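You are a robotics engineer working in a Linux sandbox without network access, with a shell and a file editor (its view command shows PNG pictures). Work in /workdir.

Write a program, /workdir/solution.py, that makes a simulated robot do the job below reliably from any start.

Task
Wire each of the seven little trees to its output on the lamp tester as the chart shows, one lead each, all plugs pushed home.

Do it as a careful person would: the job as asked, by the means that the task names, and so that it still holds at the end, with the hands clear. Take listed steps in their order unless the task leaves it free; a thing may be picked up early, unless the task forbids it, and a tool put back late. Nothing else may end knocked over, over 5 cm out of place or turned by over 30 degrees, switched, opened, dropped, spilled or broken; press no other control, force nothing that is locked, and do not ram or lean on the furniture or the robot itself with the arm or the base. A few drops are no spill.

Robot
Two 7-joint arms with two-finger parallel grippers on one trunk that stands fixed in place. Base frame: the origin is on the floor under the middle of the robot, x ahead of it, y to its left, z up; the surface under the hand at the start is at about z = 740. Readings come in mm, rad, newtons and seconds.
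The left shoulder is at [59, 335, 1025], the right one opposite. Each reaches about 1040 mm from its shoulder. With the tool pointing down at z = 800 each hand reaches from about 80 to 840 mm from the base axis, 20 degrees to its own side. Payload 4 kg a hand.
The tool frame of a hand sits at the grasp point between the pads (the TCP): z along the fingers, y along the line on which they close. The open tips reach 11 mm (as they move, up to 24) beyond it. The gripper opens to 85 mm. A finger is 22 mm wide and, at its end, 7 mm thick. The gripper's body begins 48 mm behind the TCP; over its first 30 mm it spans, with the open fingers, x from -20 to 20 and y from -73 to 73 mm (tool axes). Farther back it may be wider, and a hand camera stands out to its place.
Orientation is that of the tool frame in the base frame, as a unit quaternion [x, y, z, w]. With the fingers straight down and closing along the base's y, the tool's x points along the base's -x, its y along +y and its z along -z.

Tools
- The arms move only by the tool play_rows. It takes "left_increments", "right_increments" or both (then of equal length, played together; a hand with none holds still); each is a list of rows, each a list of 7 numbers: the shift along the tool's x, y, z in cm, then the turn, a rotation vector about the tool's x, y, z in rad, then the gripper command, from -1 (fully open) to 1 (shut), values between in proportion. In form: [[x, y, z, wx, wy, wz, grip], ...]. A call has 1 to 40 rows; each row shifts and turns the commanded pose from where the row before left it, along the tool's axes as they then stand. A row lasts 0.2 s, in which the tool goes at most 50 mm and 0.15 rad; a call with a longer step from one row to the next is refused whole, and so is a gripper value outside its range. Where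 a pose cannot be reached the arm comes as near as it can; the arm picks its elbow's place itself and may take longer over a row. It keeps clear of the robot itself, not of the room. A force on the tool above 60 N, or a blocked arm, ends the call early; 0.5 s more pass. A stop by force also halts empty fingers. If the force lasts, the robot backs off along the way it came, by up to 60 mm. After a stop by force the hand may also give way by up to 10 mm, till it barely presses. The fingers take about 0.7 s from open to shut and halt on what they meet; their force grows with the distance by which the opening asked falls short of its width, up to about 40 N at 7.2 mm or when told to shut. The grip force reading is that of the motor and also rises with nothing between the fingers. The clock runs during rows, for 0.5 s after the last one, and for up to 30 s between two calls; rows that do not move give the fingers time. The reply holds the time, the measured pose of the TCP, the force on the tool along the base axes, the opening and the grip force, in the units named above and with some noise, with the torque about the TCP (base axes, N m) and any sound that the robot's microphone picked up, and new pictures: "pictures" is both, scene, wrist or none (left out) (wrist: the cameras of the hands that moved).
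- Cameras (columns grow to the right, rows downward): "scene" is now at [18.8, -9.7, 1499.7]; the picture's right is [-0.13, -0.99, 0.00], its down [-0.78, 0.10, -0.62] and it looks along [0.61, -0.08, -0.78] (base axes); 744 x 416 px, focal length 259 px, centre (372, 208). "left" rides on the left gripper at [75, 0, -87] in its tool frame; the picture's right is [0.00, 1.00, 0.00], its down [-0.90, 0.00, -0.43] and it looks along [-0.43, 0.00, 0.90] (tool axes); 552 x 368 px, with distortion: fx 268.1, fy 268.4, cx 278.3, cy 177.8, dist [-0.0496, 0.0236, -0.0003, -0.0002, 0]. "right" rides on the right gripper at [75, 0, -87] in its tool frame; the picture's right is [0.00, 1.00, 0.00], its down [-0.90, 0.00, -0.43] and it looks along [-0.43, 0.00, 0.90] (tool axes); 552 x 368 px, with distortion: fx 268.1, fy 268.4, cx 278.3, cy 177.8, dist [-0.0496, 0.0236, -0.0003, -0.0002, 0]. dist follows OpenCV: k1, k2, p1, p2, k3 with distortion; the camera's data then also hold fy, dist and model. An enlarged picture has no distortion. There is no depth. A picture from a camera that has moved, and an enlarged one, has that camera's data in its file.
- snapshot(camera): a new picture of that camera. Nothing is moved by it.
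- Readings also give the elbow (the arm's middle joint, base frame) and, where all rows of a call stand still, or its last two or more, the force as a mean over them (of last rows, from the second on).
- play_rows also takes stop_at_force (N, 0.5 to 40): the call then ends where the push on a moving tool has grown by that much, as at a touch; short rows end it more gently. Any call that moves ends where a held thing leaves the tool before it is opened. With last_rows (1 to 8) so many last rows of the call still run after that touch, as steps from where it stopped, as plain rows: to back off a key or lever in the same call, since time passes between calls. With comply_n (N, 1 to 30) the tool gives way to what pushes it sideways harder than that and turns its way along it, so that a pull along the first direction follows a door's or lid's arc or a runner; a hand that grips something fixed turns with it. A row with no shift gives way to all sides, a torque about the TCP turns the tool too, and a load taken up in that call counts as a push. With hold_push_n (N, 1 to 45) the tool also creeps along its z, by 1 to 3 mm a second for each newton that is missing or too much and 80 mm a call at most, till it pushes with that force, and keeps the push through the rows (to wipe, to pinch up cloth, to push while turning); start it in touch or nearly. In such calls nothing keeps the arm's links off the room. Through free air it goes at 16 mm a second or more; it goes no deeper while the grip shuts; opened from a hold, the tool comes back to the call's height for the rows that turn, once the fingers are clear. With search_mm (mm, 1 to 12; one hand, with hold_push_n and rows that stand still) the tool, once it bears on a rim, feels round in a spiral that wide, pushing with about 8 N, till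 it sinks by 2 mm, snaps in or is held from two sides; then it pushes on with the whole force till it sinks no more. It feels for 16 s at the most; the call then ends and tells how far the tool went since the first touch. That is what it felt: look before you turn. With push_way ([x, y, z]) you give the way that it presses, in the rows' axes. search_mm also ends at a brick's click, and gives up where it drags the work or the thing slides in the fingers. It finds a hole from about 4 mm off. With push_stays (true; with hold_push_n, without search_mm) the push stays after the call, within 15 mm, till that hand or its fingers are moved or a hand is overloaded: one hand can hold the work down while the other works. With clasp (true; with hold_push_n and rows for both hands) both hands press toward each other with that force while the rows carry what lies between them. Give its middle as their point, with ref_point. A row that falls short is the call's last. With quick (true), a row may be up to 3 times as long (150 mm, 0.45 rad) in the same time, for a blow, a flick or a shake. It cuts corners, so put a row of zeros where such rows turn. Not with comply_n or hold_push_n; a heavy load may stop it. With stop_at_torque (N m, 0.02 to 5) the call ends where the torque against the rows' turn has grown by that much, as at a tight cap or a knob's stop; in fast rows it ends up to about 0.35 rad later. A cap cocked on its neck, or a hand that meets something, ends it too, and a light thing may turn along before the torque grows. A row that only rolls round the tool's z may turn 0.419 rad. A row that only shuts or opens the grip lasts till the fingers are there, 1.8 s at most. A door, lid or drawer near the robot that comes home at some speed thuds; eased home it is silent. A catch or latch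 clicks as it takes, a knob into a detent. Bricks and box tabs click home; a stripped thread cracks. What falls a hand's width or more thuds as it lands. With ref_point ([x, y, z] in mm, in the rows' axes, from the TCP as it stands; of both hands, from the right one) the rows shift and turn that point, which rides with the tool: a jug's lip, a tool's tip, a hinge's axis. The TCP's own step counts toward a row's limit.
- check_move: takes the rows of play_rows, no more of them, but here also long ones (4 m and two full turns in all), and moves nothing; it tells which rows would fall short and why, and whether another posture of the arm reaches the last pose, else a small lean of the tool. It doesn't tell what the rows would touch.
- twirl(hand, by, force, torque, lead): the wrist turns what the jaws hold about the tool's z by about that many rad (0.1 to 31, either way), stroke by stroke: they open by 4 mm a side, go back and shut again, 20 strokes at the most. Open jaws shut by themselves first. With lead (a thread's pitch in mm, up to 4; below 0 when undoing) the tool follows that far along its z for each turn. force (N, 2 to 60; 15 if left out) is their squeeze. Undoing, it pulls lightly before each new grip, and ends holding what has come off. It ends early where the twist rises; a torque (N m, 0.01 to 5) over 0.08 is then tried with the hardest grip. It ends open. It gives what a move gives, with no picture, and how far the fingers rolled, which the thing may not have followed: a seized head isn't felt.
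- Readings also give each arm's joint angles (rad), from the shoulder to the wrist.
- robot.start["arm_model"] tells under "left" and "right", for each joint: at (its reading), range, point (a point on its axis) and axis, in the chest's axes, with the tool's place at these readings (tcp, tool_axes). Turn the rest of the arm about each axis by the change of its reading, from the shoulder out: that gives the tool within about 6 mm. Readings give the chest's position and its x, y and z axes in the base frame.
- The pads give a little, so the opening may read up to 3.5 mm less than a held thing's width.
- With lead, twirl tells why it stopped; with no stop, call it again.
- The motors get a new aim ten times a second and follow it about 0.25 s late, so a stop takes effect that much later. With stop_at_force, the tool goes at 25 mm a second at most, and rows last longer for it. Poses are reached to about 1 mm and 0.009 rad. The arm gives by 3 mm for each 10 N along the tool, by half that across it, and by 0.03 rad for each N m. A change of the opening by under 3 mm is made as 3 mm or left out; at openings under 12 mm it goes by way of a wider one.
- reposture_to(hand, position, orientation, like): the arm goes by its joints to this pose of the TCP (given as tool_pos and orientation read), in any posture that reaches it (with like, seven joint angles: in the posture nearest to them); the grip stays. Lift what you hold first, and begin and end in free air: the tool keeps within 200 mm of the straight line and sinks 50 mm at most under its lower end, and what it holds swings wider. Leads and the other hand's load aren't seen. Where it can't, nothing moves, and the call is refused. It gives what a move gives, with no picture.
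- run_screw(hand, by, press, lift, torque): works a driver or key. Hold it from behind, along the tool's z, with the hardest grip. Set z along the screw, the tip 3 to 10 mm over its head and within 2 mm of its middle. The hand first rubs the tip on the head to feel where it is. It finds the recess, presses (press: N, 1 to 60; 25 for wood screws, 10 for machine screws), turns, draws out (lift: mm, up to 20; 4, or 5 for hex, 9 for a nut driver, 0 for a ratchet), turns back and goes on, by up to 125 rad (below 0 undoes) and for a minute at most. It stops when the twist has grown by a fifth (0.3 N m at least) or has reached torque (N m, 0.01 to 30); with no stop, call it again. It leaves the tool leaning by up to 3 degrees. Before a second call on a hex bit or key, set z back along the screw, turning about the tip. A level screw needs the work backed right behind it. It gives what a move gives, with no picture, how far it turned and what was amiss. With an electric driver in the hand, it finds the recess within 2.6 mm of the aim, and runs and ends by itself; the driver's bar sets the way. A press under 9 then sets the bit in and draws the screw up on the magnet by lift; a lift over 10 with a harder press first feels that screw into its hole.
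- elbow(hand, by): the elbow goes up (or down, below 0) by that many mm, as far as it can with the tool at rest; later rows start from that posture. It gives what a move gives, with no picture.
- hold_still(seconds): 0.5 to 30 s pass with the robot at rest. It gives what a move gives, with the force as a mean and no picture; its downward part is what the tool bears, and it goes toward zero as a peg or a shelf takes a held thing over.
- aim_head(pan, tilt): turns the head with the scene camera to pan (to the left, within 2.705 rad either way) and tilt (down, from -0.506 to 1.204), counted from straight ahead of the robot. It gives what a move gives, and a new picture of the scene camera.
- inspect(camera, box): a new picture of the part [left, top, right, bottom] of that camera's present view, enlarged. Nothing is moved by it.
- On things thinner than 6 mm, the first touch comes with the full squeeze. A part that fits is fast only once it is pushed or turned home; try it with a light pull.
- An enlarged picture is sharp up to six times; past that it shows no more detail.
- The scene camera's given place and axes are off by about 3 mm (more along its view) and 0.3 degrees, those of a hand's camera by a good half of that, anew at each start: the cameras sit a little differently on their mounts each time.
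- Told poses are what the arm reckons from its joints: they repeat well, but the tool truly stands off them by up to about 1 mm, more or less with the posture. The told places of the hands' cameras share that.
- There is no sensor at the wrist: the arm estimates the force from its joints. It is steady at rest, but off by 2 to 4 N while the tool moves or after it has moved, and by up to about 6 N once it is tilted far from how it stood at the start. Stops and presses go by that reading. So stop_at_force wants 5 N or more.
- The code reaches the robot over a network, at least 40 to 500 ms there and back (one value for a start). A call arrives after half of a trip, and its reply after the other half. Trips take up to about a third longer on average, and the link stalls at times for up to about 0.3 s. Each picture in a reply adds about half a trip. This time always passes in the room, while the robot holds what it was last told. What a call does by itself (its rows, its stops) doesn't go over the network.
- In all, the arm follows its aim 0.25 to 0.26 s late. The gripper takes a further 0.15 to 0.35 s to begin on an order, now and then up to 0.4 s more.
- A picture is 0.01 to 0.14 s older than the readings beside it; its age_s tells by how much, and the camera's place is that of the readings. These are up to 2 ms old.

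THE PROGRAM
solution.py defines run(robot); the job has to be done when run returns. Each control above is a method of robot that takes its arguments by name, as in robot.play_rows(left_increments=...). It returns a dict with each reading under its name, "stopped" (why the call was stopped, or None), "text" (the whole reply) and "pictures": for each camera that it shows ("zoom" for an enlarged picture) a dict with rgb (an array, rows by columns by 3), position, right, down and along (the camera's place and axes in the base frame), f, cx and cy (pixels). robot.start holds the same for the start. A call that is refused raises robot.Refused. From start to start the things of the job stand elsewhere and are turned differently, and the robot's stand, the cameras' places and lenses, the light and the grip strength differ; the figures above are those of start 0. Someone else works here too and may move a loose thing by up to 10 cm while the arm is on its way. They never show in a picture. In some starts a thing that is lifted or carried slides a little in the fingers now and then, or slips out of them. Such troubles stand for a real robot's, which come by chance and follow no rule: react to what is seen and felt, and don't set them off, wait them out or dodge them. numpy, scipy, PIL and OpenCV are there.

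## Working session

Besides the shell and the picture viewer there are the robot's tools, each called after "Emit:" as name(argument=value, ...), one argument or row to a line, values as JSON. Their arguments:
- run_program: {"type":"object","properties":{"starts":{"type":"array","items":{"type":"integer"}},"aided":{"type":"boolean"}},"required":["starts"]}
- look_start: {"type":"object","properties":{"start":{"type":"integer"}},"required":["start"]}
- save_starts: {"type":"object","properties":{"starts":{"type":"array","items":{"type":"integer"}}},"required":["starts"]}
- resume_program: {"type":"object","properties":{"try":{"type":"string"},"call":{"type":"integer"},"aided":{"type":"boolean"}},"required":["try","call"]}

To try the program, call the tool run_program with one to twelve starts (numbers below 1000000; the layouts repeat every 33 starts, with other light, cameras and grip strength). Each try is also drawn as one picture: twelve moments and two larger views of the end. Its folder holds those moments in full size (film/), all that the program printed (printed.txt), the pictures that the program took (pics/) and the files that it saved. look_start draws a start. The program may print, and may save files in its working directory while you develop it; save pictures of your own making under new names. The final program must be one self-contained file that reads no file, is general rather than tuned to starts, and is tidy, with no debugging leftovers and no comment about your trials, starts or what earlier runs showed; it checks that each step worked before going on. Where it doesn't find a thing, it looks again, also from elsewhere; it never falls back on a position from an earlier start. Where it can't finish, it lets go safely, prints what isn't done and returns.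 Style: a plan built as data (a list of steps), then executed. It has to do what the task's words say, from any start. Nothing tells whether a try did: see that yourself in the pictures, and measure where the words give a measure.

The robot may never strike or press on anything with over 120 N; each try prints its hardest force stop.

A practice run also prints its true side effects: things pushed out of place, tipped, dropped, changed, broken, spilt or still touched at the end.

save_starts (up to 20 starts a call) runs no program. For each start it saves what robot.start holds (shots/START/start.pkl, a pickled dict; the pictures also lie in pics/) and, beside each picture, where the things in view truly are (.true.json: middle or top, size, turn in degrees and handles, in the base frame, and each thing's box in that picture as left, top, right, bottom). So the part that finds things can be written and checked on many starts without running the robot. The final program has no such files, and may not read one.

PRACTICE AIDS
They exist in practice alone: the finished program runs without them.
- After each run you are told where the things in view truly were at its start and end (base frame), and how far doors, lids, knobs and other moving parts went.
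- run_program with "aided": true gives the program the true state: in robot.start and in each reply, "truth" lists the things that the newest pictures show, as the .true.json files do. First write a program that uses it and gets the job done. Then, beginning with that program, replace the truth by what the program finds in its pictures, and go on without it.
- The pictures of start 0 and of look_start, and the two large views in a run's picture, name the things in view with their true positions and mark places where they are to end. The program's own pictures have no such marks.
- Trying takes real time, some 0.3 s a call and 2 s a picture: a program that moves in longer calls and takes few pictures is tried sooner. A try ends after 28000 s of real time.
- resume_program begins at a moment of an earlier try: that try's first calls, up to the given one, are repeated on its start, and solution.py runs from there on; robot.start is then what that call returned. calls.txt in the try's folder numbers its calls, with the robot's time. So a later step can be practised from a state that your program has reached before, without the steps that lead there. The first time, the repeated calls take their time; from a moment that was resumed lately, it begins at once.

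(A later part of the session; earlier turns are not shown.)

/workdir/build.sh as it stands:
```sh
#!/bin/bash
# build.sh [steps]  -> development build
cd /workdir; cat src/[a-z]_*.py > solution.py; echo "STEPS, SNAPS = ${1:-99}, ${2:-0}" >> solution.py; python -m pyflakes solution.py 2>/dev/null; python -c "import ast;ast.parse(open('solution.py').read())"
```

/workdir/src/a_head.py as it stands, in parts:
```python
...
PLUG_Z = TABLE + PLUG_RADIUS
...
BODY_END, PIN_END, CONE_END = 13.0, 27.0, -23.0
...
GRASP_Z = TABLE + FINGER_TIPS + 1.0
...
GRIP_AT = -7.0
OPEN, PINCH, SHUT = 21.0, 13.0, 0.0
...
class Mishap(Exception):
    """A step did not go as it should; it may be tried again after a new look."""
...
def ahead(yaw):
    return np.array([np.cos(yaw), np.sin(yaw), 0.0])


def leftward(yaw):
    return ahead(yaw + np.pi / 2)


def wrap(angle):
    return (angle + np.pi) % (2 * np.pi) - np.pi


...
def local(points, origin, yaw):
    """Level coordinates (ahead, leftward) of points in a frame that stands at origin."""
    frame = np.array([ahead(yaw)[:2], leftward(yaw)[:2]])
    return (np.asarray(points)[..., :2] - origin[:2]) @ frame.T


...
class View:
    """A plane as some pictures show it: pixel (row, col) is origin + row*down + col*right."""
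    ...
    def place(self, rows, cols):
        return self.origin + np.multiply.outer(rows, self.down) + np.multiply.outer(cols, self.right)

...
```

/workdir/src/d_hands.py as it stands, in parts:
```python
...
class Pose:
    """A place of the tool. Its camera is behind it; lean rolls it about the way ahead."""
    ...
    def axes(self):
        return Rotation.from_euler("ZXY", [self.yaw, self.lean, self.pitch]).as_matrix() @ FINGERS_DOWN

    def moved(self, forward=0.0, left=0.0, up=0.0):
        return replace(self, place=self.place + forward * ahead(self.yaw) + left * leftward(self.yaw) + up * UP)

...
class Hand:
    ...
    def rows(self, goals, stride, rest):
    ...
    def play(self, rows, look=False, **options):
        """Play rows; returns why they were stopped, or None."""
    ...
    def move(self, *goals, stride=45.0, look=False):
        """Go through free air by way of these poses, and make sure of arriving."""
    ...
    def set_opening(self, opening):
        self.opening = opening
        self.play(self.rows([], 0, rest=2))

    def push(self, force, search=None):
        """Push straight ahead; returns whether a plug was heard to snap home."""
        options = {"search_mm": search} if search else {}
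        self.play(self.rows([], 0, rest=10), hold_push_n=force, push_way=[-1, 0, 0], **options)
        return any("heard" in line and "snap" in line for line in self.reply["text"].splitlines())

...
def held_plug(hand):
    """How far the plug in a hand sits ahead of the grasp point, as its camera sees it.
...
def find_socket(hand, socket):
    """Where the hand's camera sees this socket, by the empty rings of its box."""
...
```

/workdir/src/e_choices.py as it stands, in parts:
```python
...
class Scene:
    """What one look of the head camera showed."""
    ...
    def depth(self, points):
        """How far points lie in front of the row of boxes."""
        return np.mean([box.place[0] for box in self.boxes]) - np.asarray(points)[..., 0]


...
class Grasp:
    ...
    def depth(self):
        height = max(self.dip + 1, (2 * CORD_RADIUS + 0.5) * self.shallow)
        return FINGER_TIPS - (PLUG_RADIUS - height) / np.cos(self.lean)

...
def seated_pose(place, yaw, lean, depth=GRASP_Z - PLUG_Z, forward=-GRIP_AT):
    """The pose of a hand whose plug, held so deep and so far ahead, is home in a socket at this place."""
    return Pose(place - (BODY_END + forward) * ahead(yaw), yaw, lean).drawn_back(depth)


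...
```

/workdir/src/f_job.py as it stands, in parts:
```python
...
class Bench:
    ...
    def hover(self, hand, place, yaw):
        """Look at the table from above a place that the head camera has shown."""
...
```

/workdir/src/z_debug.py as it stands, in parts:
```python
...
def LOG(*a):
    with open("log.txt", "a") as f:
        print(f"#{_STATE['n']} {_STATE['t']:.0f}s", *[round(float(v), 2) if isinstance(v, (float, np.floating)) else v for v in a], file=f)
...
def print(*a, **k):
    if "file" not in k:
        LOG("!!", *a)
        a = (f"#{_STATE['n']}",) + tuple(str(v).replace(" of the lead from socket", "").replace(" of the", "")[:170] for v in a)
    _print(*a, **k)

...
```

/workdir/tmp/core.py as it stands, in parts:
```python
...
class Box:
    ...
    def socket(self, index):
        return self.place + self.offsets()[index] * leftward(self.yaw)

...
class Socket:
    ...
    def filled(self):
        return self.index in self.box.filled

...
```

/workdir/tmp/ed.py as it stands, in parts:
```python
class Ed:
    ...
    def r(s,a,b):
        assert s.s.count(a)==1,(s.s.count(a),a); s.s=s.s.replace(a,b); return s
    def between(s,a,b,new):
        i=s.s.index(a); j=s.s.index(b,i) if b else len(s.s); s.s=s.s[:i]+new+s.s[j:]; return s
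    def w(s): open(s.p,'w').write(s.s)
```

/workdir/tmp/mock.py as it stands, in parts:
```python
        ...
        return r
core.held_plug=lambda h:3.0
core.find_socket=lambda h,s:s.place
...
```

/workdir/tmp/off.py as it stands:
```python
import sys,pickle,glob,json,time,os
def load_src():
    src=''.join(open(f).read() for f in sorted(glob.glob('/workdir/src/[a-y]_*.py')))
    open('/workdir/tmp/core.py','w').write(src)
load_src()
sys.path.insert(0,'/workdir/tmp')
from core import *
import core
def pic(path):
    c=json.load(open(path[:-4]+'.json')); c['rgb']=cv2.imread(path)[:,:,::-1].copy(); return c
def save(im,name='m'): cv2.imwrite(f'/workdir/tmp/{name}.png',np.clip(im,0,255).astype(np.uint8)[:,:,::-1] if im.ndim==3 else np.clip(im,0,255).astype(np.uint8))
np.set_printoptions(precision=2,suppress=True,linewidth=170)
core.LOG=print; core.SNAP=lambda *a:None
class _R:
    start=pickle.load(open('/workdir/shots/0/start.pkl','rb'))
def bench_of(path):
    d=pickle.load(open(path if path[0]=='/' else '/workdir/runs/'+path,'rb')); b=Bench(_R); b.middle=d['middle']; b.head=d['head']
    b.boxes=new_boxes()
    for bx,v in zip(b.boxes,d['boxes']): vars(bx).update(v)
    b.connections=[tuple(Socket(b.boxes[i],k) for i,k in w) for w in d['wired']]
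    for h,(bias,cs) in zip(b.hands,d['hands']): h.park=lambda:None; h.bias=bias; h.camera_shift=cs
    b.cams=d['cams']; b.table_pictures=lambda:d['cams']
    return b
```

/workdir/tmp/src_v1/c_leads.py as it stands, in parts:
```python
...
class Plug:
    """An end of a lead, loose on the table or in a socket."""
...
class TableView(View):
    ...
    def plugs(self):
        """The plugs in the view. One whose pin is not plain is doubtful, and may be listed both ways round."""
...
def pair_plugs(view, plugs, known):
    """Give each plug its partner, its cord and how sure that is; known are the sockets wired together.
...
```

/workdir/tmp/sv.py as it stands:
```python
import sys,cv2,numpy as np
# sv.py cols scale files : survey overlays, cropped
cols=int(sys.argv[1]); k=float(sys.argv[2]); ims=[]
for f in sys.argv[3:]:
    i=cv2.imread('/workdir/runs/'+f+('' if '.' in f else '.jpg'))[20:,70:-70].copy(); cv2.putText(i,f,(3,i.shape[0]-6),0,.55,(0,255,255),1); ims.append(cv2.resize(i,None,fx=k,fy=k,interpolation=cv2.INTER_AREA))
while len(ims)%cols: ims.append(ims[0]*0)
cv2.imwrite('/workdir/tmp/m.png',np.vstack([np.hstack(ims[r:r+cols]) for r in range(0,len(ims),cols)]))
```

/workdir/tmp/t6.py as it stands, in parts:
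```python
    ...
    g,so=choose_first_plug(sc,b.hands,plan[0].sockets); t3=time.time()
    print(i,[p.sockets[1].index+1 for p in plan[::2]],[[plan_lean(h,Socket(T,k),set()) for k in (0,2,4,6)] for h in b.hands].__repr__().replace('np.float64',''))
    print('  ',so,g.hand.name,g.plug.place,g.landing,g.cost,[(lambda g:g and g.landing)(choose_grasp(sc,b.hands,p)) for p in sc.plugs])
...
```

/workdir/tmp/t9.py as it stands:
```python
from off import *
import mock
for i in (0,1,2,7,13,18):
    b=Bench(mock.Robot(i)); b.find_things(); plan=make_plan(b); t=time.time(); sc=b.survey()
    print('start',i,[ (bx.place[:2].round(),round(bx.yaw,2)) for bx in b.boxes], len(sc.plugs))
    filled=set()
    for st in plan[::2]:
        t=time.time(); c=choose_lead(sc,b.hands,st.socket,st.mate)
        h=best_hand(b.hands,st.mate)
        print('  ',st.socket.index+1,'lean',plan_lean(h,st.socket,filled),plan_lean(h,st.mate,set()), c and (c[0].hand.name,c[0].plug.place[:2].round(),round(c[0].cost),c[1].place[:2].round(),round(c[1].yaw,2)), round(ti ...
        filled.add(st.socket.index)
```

```bash
cd /workdir; cut -c1-190 runs/012_start0/log.txt | head -60; echo; cut -c1-190 runs/012_start1/log.txt | grep -v "rings \["; ls runs/012_start1/pics | tr '\n' ' '; python tmp/sv.py 2 0.75 $(cd runs; ls 012_start0/sv*.jpg | head -9) $(cd runs; ls 012_start1/sv*.jpg | tail -n +2 | head -3)
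```

```text
#6 11s plan [6, 4, 2, 1, 3, 5, 7]
#8 11s survey 14 ([699.9, -80.2], 0.4) ([697.6, 216.8], 0.6) ([670.5, -340.2], -7.4) rings 0
#8 11s first socket 6 of the tester left [635.55 318.3  747.  ] 1.59 -7.0 0 0.0 to [609.36 240.   765.  ] 1.61
#9 19s hover [1.24 2.57 0.  ] 0.03 False
#11 23s touch 0.1 False
#16 47s snap top [ 671.2  312.7 1270.4] [0.8, -0.5, -2.8]
#18 50s snap over [ 643.   266.7 1269.8] [1.7, -1.3, -1.1]
#20 58s held -0.75 1.0 lean -0.6
#20 58s !! plug into socket 6 of the tester: the plug has slid in the fingers
#26 71s survey 14 ([699.9, -80.2], 0.4) ([697.6, 216.8], 0.6) ([670.5, -340.2], -7.4) rings 0
#26 71s first socket 6 of the tester left [632.25 259.7  747.  ] 1.4 -7.0 0 0.0 to [609.36 240.   765.  ] 1.61
#27 77s hover [-0.69  2.65  0.  ] 0.0 False
#29 81s touch 0.0 False
#34 105s snap top [ 665.2  254.3 1270.4] [-0.3, -1.3, -3.6]
#36 107s snap over [ 643.3  266.8 1269.9] [1.5, -1.6, -1.6]
#38 115s held 6.5 0.88 lean -0.6
#38 115s rings [0.01 0.02 0.62 0.  ] [-4.   -0.28  0.  ]
#40 121s push True [ 3.15 -0.54] 0.24
#44 128s survey 14 ([700.9, -80.2], 0.4) ([697.6, 216.8], 0.6) ([670.5, -340.2], -7.4) rings 0.23
#44 128s second socket 4 of the long trough [682.55 246.   747.  ] 1.22 9.84 None
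#44 128s free [682.55 246.   747.  ] None
#44 128s tug left [647.94 178.8  765.  ] [580.64 145.69 765.  ]
#49 141s pinch 2.7 [648.  181.6 764. ]
#54 151s survey 14 ([700.9, -80.2], 0.4) ([697.6, 216.8], 0.6) ([670.5, -340.2], -7.4) rings 0.22
#54 151s second socket 4 of the long trough [512.95 229.95 747.  ] 1.62 0.2 ('left', -7.0, 0, 0)
#54 151s free [512.95 229.95 747.  ] left
#55 156s hover [-0.25  3.61  0.  ] 0.0 False
#57 160s touch 0.0 False
#67 176s survey 14 ([700.9, -80.2], 0.4) ([697.6, 216.8], 0.6) ([670.5, -340.2], -7.4) rings 0.21
#67 176s second socket 4 of the long trough [622. 205. 747.] 1.29 7.21 ('left', -7.0, 0, 0)
#68 182s hover [-0.4   2.69  0.  ] 0.02 False
#70 186s touch 0.2 False
#75 196s held 6.0 0.88 lean -0.0
#75 196s rings [0.06 0.61] [-1.48 -1.51  0.  ]
#77 202s push True [ 3.52 -0.76] 0.3
#81 208s survey 14 ([700.9, -80.2], 0.4) ([698.6, 216.8], 0.6) ([670.5, -340.2], -7.4) rings 0.22
#81 208s first socket 4 of the tester left [628.3   78.75 747.  ] 1.55 -7.0 0 0.0 to [500.02 300.   765.  ] 1.89
#82 215s hover [-1.4   3.68  0.  ] 0.0 False
#84 219s touch 0.1 False
#89 243s snap top [ 661.5   76.5 1271. ] [0.4, -1.6, -2.4]
#91 249s snap over [ 526.8  326.3 1269. ] [1.2, -0.6, -1.1]
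#93 257s held 7.75 0.75 lean -0.35
#93 257s rings [0.   0.   0.64 0.04] [-1.99 -1.26  0.  ]
#95 264s push True [ 3.46 -0.24] 0.79
#99 270s survey 14 ([700.9, -80.2], 0.4) ([698.6, 216.8], 0.6) ([670.5, -340.2], -7.4) rings 0.22
#99 270s second socket 2 of the long trough [525.25 328.7  747.  ] 1.62 44.2 ('left', -7.0, 0, 0)
#100 275s hover [0.65 3.04 0.  ] 0.02 False
#102 279s touch 0.0 False
#107 290s held 7.0 1.0 lean -0.0
#107 290s rings [0.05 0.61 0.  ] [-0.98 -2.01  0.  ]
#109 310s push False [-1.7  -3.47] 0.1
#111 313s !! plug into socket 2 of the long trough: the left hand fell short of its aim
#114 318s survey 13 ([700.9, -80.2], 0.4) ([698.6, 214.8], 0.6) ([670.5, -340.2], -7.4) rings 0.22
#114 318s tug right [594.87 -42.49 765.  ] [ 618.3  -113.73  765.  ]
#115 324s !! plug into socket 2 of the long trough: the cord is not where it was
#118 328s survey 13 ([700.9, -80.2], 0.4) ([698.6, 214.8], 0.6) ([670.5, -340.2], -7.4) rings 0.23
#118 328s tug right [594.87 -42.49 765.  ] [ 618.3  -113.73  765.  ]
#119 334s !! plug into socket 2 of the long trough: the cord is not where it was
#122 339s survey 13 ([700.9, -80.2], 0.4) ([698.6, 214.8], 0.6) ([670.5, -340.2], -7.4) rings 0.23
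#122 339s tug right [594.87 -42.49 765.  ] [ 618.3  -113.73  765.  ]

#6 10s plan [6, 4, 2, 1, 3, 5, 7]
#8 10s survey 14 ([647.2, -33.2], 0.2) ([646.2, 261.0], 0.2) ([648.0, -296.8], 0.2) rings 0
#8 10s first socket 6 of the tester left [599.55 385.55 747.  ] 1.57 -7.0 0 0.0 to [497.14 285.   765.  ] 1.76
#9 17s hover [-0.5  6.3  0. ] 0.02 False
#11 21s touch 0.4 False
#16 45s snap top [ 632.4  385.7 1270.3] [0.3, -1.0, -1.4]
#18 48s snap over [ 527.4  311.4 1269.6] [0.1, -1.0, 0.3]
#20 56s held 6.75 0.38 lean -0.15
#22 63s push True [ 7.51 -1.48] 0.4
#26 71s survey 14 ([648.2, -33.2], 0.2) ([646.2, 261.0], 0.2) ([648.0, -296.8], 0.2) rings 0.19
#26 71s second socket 4 of the long trough [483.   298.75 747.  ] 1.66 27.87 ('left', -7.0, 0, 0)
#27 76s hover [-1.37  4.18  0.  ] -0.02 False
#29 79s touch -0.1 False
#34 90s held 7.75 0.5 lean -0.0
#36 96s push True [6.21 0.04] -0.5
#40 102s survey 14 ([648.2, -33.2], 0.2) ([647.2, 261.0], 0.2) ([648.0, -296.8], 0.2) rings 0.19
#40 102s first socket 4 of the tester left [544.4  343.95 747.  ] 1.57 -7.0 0 0.0 to [547.8 375.  765. ] 1.63
#41 107s hover [-1.44  5.24  0.  ] 0.0 False
#43 111s touch 0.0 False
#48 134s snap top [ 578.6  342.5 1270.1] [0.8, -0.7, -1.2]
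#50 137s snap over [ 581.3  403.  1269.5] [-0.3, -1.0, -0.6]
#52 145s held 7.0 0.75 lean -0.0
#54 152s push True [ 6.06 -0.93] 0.8
#58 158s survey 14 ([648.2, -33.2], 0.2) ([647.2, 261.0], 0.2) ([648.0, -296.8], 0.2) rings 0.24
#58 158s second socket 2 of the long trough [602.  378.2 747. ] 1.2 45.54 ('left', -7.0, 0, 0)
#59 163s hover [-2.86  5.39  0.  ] 0.03 False
#61 166s touch 0.1 False
#66 176s held 7.25 0.25 lean -0.0
#68 183s push True [4.41 0.06] -0.1
#72 189s survey 14 ([648.2, -33.2], 0.2) ([647.2, 261.0], 0.2) ([648.0, -296.8], 0.2) rings 0.23
#72 189s !! All seven trees are wired.
000_left.json 000_left.png 000_right.json 000_right.png 000_scene.json 000_scene.png 004_scene.json 004_scene.png 005_zoom.json 005_zoom.png 006_zoom.json 006_zoom.png 007_zoom.json 007_zoom.png 008_zoom.json 008_zoom.png 009_zoom.json 009_zoom.png 010_left.json 010_left.png 020_scene.json 020_scene.png 022_scene.json 022_scene.png 025_left.json 025_left.png 032_zoom.json 032_zoom.png 033_zoom.json 033_zoom.png 034_left.json 034_left.png 043_left.json 043_left.png 051_zoom.json 051_zoom.png 052_zoom.json 052_zoom.png 053_left.json 053_left.png 063_scene.json 063_scene.png 065_scene.json 065_scene.png 067_left.json 067_left.png 074_zoom.json 074_zoom.png 075_zoom.json 075_zoom.png 076_left.json 076_left.png 085_left.json 085_left.png 091_zoom.json 091_zoom.png 092_zoom.json 092_zoom.png 
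```

View /workdir/tmp/m.png

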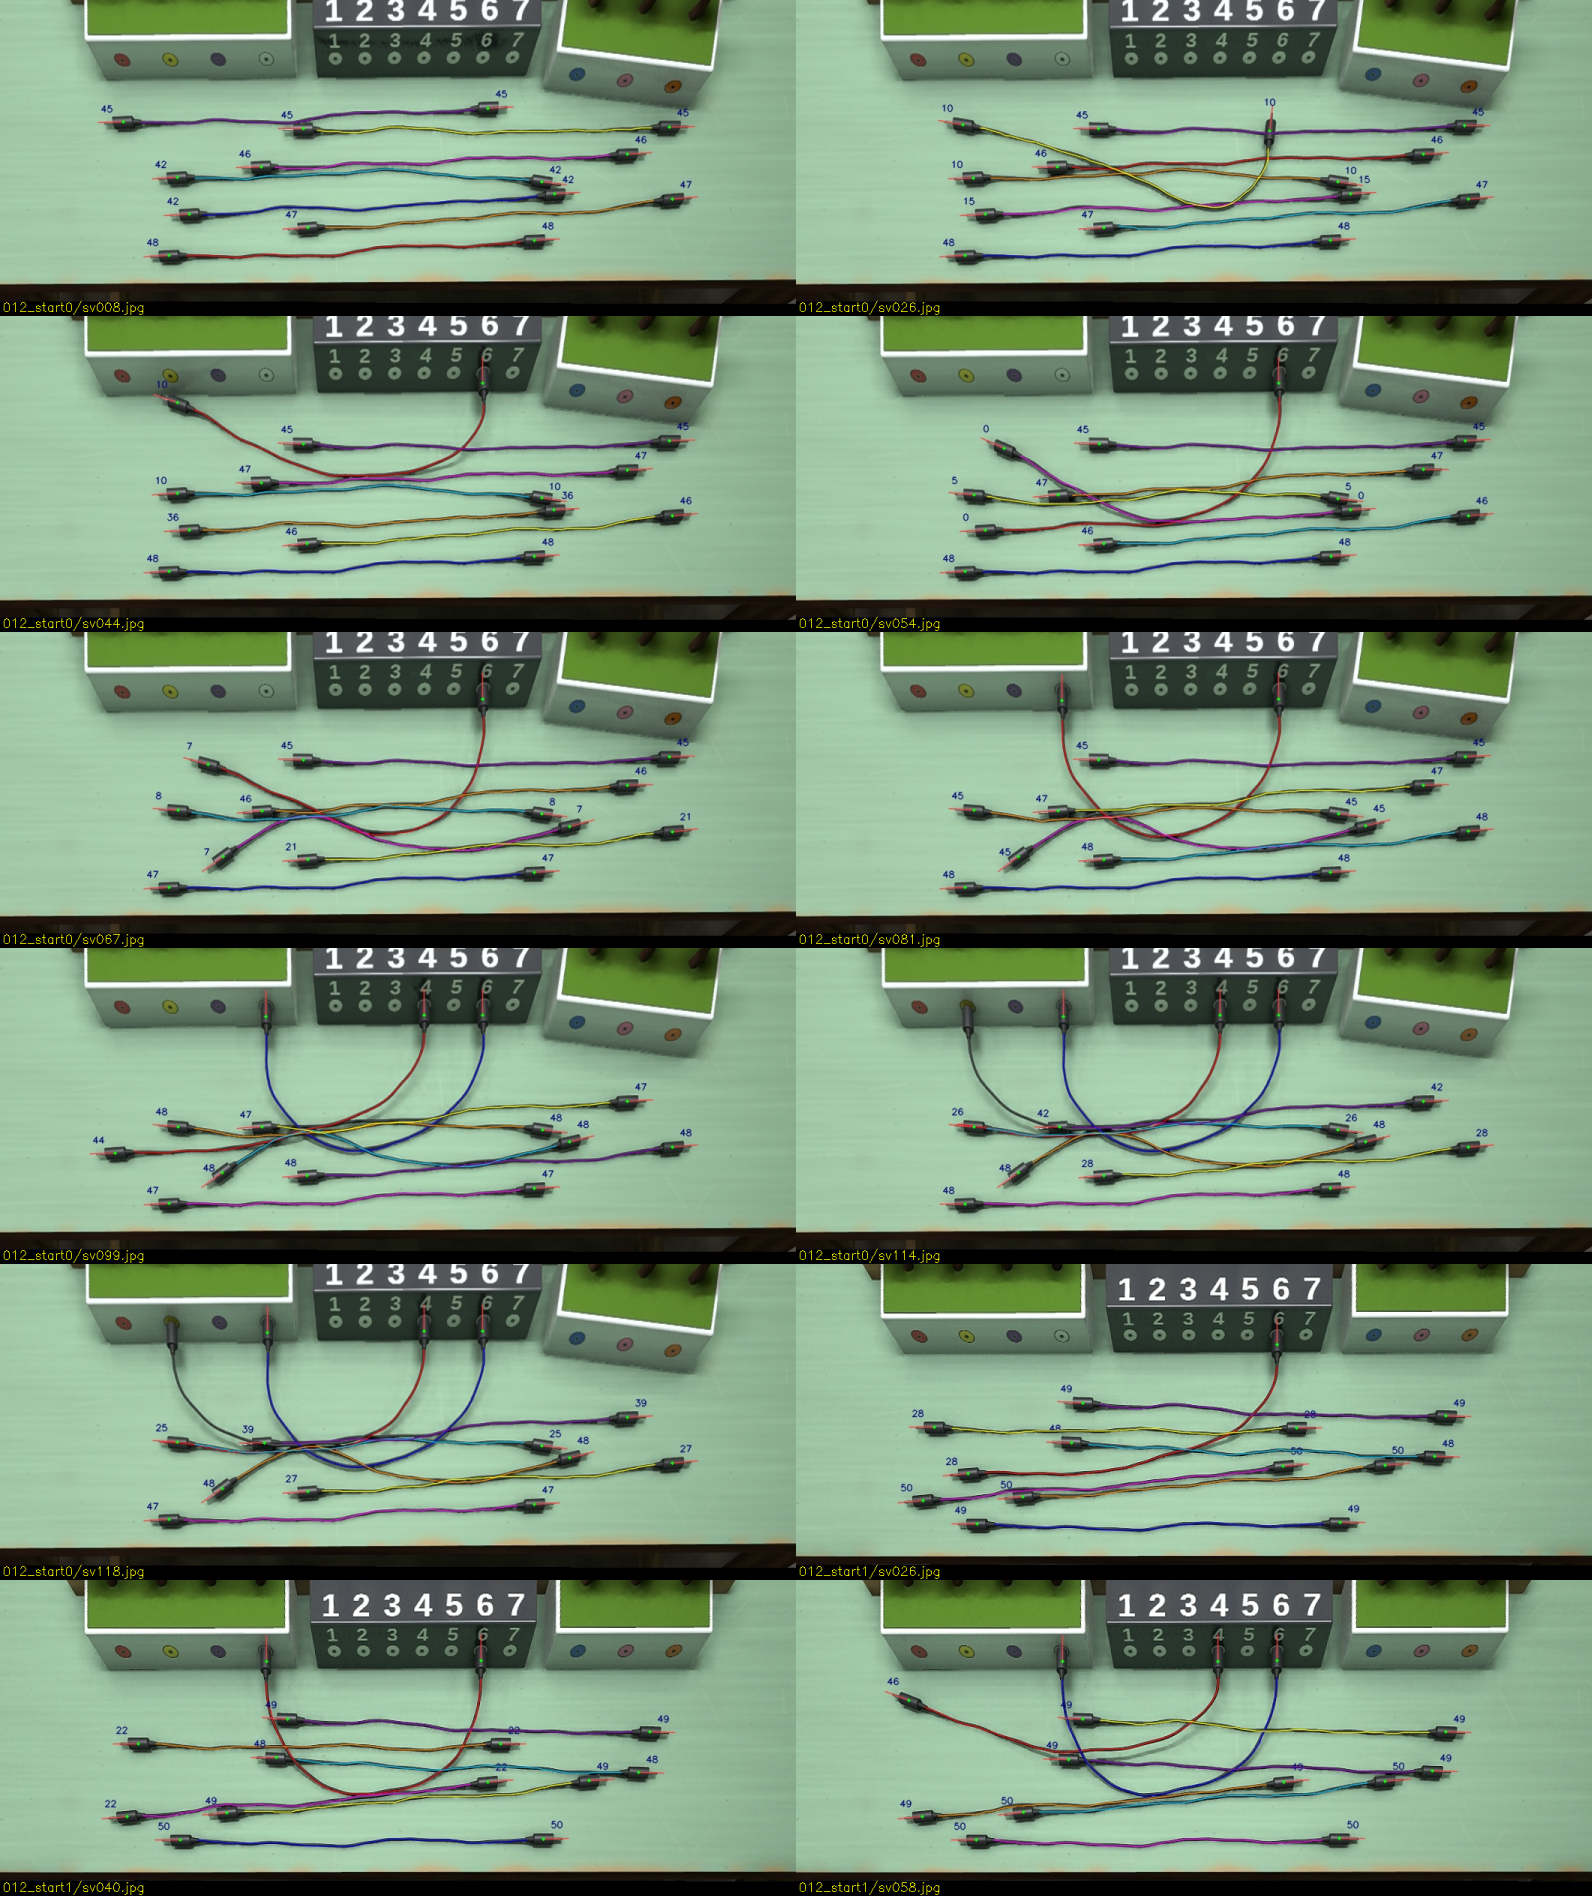

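```bash
cd /workdir; grep -E "^(20|22|39|40|10[7-9]|11[01]) " runs/012_start0/moves.txt | cut -c1-420;  grep -E "^(22|36|54) " runs/012_start1/moves.txt | cut -c1-320; ls runs/012_start0/pics | grep left.png | tr '\n' ' '; cd tmp; cat > v.py <<'EOF'
from off import *
fs=sorted(glob.glob('/workdir/runs/012_start1/pics/0[26][0-5]_scene.png'))
a=[cv2.imread(f)[:,100:652] for f in fs[:2]]
L=sorted(glob.glob('/workdir/runs/012_start0/pics/*_left.png'))
b=[cv2.imread(L[k]) for k in (2,4,11,13)]
a=[cv2.resize(x,(552,368)) for x in a]
cv2.imwrite('m.png',np.vstack([np.hstack([a[0],a[1],b[0]]),np.hstack(b[1:])])); print([L[k][-12:] for k in (2,4,11,13)])
EOF
python v.py
```

```text
20 57.7 l 5 [640.5, -144.3, 784.4] [1.0, -0.7, -0.2] 13.6 
22 62.5 l 5 [611.1, -144.7, 767.9] [-0.3, -0.1, -0.4] 13.6 stopped in row 5 (left hand): the force on the tool changed by as much as was asked; the commanded pose now lies on the row's line, as far along as the tool got
39 117.0 l 6 [659.5, -143.9, 784.5] [-0.6, -1.3, -0.4] 13.6 
40 121.3 l 10 [680.3, -144.4, 785.1] [0.2, -0.4, -1.1] 13.9 stopped in row 10 (left hand): it sank and bears again, or is held from two sides; the commanded pose is now the measured one the left tool went since the first touch: [8.6, -0.3, 0.2] heard: snap
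107 289.9 l 5 [635.8, 250.4, 787.2] [-1.4, -0.7, -0.8] 13.9 
108 292.1 l 6 [659.7, 248.4, 787.7] [0.2, 0.2, -1.1] 13.9 
109 310.0 l 10 [675.6, 245.3, 788.1] [-6.8, 4.0, 0.0] 13.9  the left tool went since the first touch: [5.2, -3.5, -0.2]
110 312.1 l 2 [675.6, 245.3, 788.1] [0.4, -0.4, -0.5] 21.2 
111 313.4 l 3 [674.0, 242.1, 790.2] [0.1, -0.5, -1.8] 21.2 
22 63.4 l 10 [630.2, -102.2, 788.2] [-2.6, -0.6, 1.1] 13.6 stopped in row 10 (left hand): it sank and bears again, or is held from two sides; the commanded pose is now the measured one the left tool went since the first touch: [11.0, -1.1, 0.1] heard: snap
36 96.0 l 10 [628.0, 175.2, 787.5] [-3.3, -0.7, 4.8] 13.6 stopped in row 10 (left hand): it sank and bears again, or is held from two sides; the commanded pose is now the measured one the left tool went since the first touch: [12.0, 0.6, -0.4] heard: snap
54 151.9 l 10 [630.1, -27.9, 788.8] [-6.2, 0.6, 2.3] 13.6 stopped in row 10 (left hand): it sank and bears again, or is held from two sides; the commanded pose is now the measured one the left tool went since the first touch: [13.6, -0.6, 0.4] heard: snap
000_left.png 010_left.png 025_left.png 034_left.png 049_left.png 058_left.png 070_left.png 079_left.png 086_left.png 094_left.png 103_left.png 116_left.png 124_left.png 132_left.png ['025_left.png', '049_left.png', '116_left.png', '132_left.png']
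```

View /workdir/tmp/m.png

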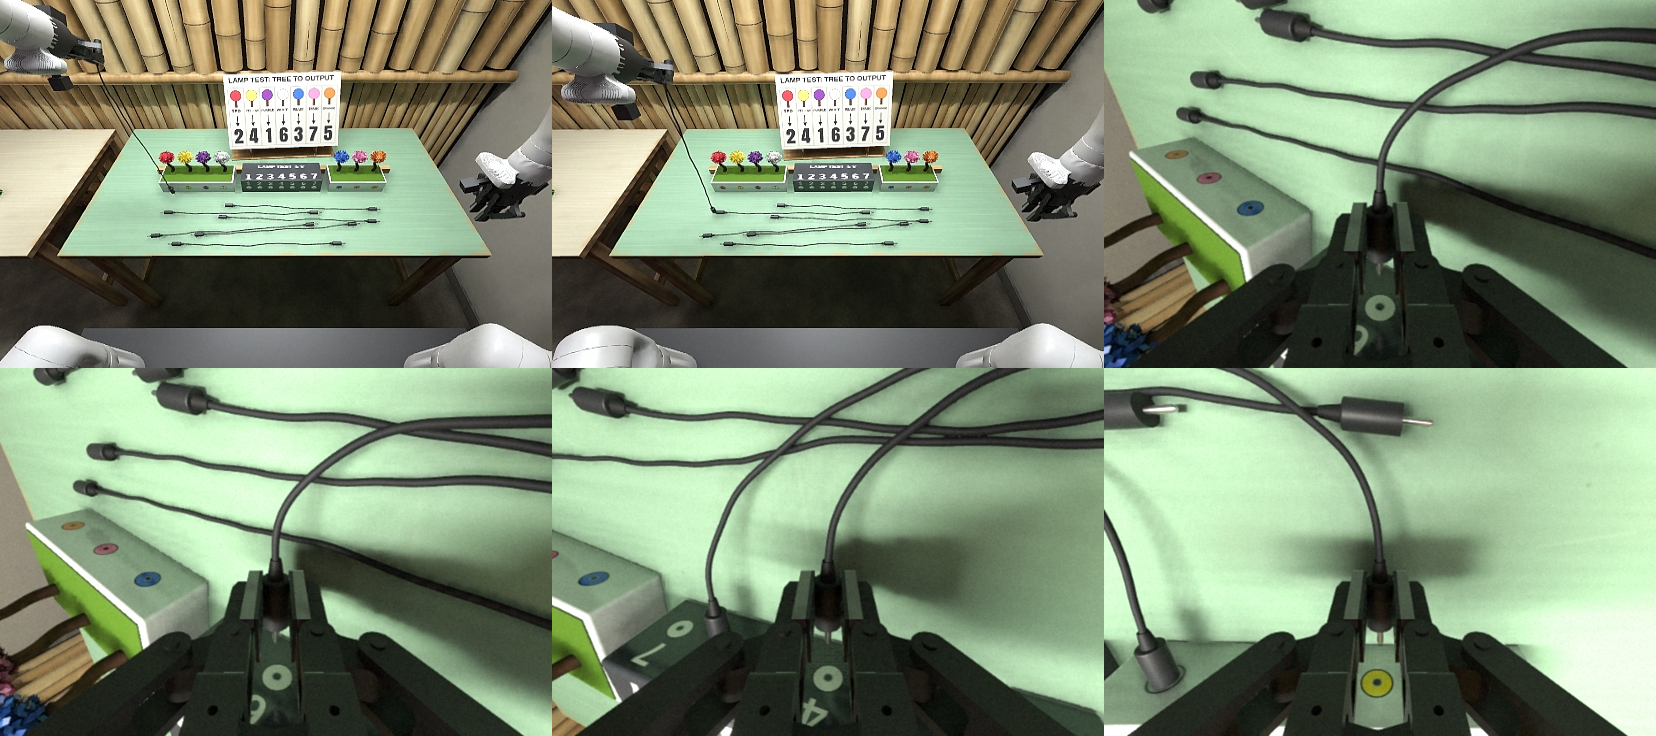

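```bash
cd /workdir; cat > tmp/e3.py <<'EOF'
import sys; sys.path.insert(0,'/workdir/tmp')
from ed import Ed
d=Ed('d_hands.py')
d.between('''        stopped = self.play(self.rows(goals, stride, rest=2), look)''','''    def feel''','''        goal = goals[-1]
        stopped = self.play(self.rows(goals, stride, rest=2), look)
        if not stopped and np.linalg.norm(self.pose.place - goal.place) > 2:
            stopped = self.play(self.rows([goal], stride, rest=2), look)
        if stopped:
            raise Mishap(f"the {self.name} hand was stopped: {stopped}")
        if np.linalg.norm(self.pose.place - goal.place) > 5 or np.linalg.norm(self.pose.axes - goal.axes) > 0.08:
            raise Mishap(f"the {self.name} hand fell short of its aim")

''')
d.between('''def held_plug''','''def find_socket''','''def centre_camera(hand):
    """The fingers centre the plug that they hold: take the camera's sideways error from that."""
    pose = hand.pose
    x, y, z = pose.axes.T
    step = 0.25
    view = View([hand.camera], pose.place + hand.depth * z + 10 * x - 20 * y, -step * x, step * y, (220, 161))
    image = np.log(view.rgb.mean(2) + 25)
    mirrored = np.ascontiguousarray(image[:, 20:-20][:, ::-1])
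    hand.camera_shift -= (cv2.matchTemplate(image, mirrored, cv2.TM_CCOEFF_NORMED).argmax() - 20) * step / 2


''').w()
e=Ed('e_choices.py')
e.r('''depth=GRASP_Z - PLUG_Z, forward=-GRIP_AT):
    """The pose of a hand whose plug, held so deep and so far ahead, is home in a socket at this place."""
    return Pose(place - (BODY_END + forward) * ahead(yaw)''','''depth=GRASP_Z - PLUG_Z):
    """The pose of a hand whose plug, held so deep, is home in a socket at this place."""
    return Pose(place - (BODY_END - GRIP_AT) * ahead(yaw)''')
e.r('''    costs += 0.8 * slack + 0.3 * abs(wrap(yaws - taker.side * 1.9)) * 100
''','''    costs += 1.2 * slack + 2.5 * (150 - scene.depth(places)).clip(0) + 0.5 * (scene.depth(places) - 190).clip(0)
''').r("4 * (45 - room).clip(0)","3 * (45 - room).clip(0)").w()
Ed('a_head.py').r("35.0, 410.0","35.0, 420.0").w()
c=Ed('c_leads.py')
c.r('''def pair_plugs(view, plugs, known):
    """Give each plug its partner, its cord and how sure that is; known are the sockets wired together.

    Returns the plugs without the doubtful ones that no cord leads to.
''','''def pair_plugs(view, plugs, wired, earlier):
    """Give each plug its partner, its cord and how sure that is.

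    Wired are the sockets that belong together; pairs among the earlier plugs count where they still lie.
    Returns the plugs without the doubtful ones that no cord leads to.
''').r("for a, b in known","for a, b in wired").r('''    index = {plug.socket: k''','''    former = [next((old for old in earlier if old.sureness > 10 and plug.lies_as(old, 18)), None) for plug in plugs]
    for i, j in combinations(range(len(plugs)), 2):
        if former[i] and former[j] and former[i].partner is former[j]:
            costs[i, j] = costs[j, i] = min(costs[i, j], 40) - 12
    index = {plug.socket: k''').r('''                + np.multiply.outer(across, leftward(self.yaw)))
''','''                + np.multiply.outer(across, leftward(self.yaw)))

    def lies_as(self, other, distance):
        return np.linalg.norm(self.place - other.place) < distance and abs(wrap(self.yaw - other.yaw)) < 0.6
''').w()
f=Ed('f_job.py')
f.r("        self.scene = Scene(self.boxes, view, pair_plugs(view, plugs, self.connections), self.setbacks)\n","""        plugs = pair_plugs(view, plugs, self.connections, self.scene.plugs if self.scene else [])
        self.scene = Scene(self.boxes, view, plugs, self.setbacks)
""")
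f.r('''        near = [plug for plug in self.hover(hand, seen.place, seen.yaw).plugs()
                if np.linalg.norm(plug.place - seen.place - hand.bias) < 13 and abs(wrap(plug.yaw - seen.yaw)) < 0.6]
''','''        expected = Plug(seen.place + hand.bias, seen.yaw)
        near = [plug for plug in self.hover(hand, seen.place, seen.yaw).plugs() if plug.lies_as(expected, 13)]
''')
f.between('''        forward = held_plug(hand)''','''    def tug''','''        centre_camera(hand)
        home = seated_pose(find_socket(hand, socket), yaw, lean, hand.depth)
        hand.move(home.moved(-30), home.moved(BODY_END - PIN_END - 4), stride=8)
        snapped = hand.push(30, search=5)
        LOG("push", snapped, local(hand.pose.place, home.place, yaw), hand.pose.place[2] - home.place[2], "lean", lean, "cam", hand.camera_shift)
        if not snapped:
            snapped = hand.push(40)
            LOG("push 2", snapped, local(hand.pose.place, home.place, yaw), hand.pose.place[2] - home.place[2])
        if not snapped and local(hand.pose.place, home.place, yaw)[0] < -9:
            hand.move(hand.pose.moved(-30), stride=8)
            raise Mishap(f"the pin did not find {socket}")
        socket.box.filled.add(socket.index)
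        if not snapped:
            farther_back = hand.pose.moved(-5)
            hand.set_opening(OPEN)
            hand.move(farther_back)
            hand.set_opening(SHUT)
            if not hand.holds_plug:
                raise Mishap(f"the plug fell from {socket}")
            snapped = hand.push(45)
            LOG("push 3", snapped, local(hand.pose.place, home.place, yaw), hand.pose.place[2] - home.place[2])
        hand.set_opening(OPEN)

''').w()
EOF
python tmp/e3.py; sed -i 's/core.held_plug=lambda h:3.0/core.centre_camera=lambda h:None/' tmp/mock.py; ./build.sh; cd tmp; python mock.py 0 2>&1 | tail -2; python t9.py | grep -v "^   [2157]" | sed 's/np.float64//g;s/array//g' | cut -c1-120
```

```text
Not done: plug into socket 2 of the short trough
sim s 233.8
start 0 [(([700., -80.]), (0.01)), (([698., 216.]), (0.01)), (([ 670., -340.]), (-0.13))] 14
   6 lean -0.6000000000000001 -0.0 ('left', ([513., 230.]), 0, ([509., 240.]), (1.86)) 0.3
   4 lean -0.35000000000000003 -0.0 ('left', ([635., 319.]), 0, ([519., 315.]), (1.83)) 0.4
   3 lean 0.0 0.0 ('right', ([ 654., -167.]), 20, ([ 489., -435.]), (-1.9)) 0.3
start 1 [(([647., -33.]), (0.0)), (([646., 261.]), (0.0)), (([ 648., -297.]), (-0.0))] 14
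   6 lean -0.2 -0.0 ('left', ([600., 386.]), 0, ([497., 300.]), (1.75)) 0.3
   4 lean -0.0 -0.0 ('left', ([600., 386.]), 0, ([487., 375.]), (1.78)) 0.3
   3 lean 0.0 0.0 ('right', ([610., -97.]), 20, ([ 437., -390.]), (-1.9)) 0.4
start 2 [(([603., -81.]), (-0.01)), (([597., 212.]), (-0.02)), (([ 592., -356.]), (0.07))] 14
   6 lean -0.15000000000000002 -0.0 ('left', ([402., 189.]), 0, ([397., 240.]), (1.89)) 0.3
   4 lean -0.0 -0.0 ('left', ([522., 337.]), 0, ([397., 315.]), (1.89)) 0.4
   3 lean 0.0 0.0 ('right', ([ 514., -152.]), 0, ([ 447., -450.]), (-1.77)) 0.3
start 7 [(([649., -77.]), (0.0)), (([648., 220.]), (0.0)), (([ 632., -339.]), (-0.08))] 13
   6 lean -0.30000000000000004 -0.0 ('left', ([609., 346.]), 20, ([483., 255.]), (1.79)) 0.3
   4 lean -0.1 -0.0 ('left', ([609., 346.]), 20, ([453., 315.]), (1.87)) 0.3
   3 lean 0.0 0.0 ('right', ([ 526., -422.]), 0, ([ 493., -450.]), (-1.77)) 0.3
start 13 [(([590., -32.]), (0.06)), (([597., 265.]), (0.0)), (([ 582., -291.]), (-0.05))] 14
   6 lean -0.0 -0.0 ('left', ([542., 340.]), 0, ([440., 285.]), (1.77)) 0.4
   4 lean -0.0 -0.0 ('left', ([542., 340.]), 0, ([440., 375.]), (1.75)) 0.5
   3 lean 0.0 0.0 ('right', ([ 415., -398.]), 0, ([ 400., -390.]), (-1.85)) 0.4
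start 18 [(([646., -27.]), (-0.01)), (([642., 263.]), (-0.01)), (([ 643., -286.]), (-0.03))] 14
   6 lean -0.15000000000000002 -0.0 ('left', ([529., 439.]), 0, ([454., 300.]), (1.85)) 0.4
   4 lean -0.0 -0.0 ('left', ([572., 382.]), 0, ([434., 360.]), (1.91)) 0.5
   3 lean 0.0 0.0 ('right', ([ 493., -377.]), 0, ([ 494., -390.]), (-1.76)) 0.4
```

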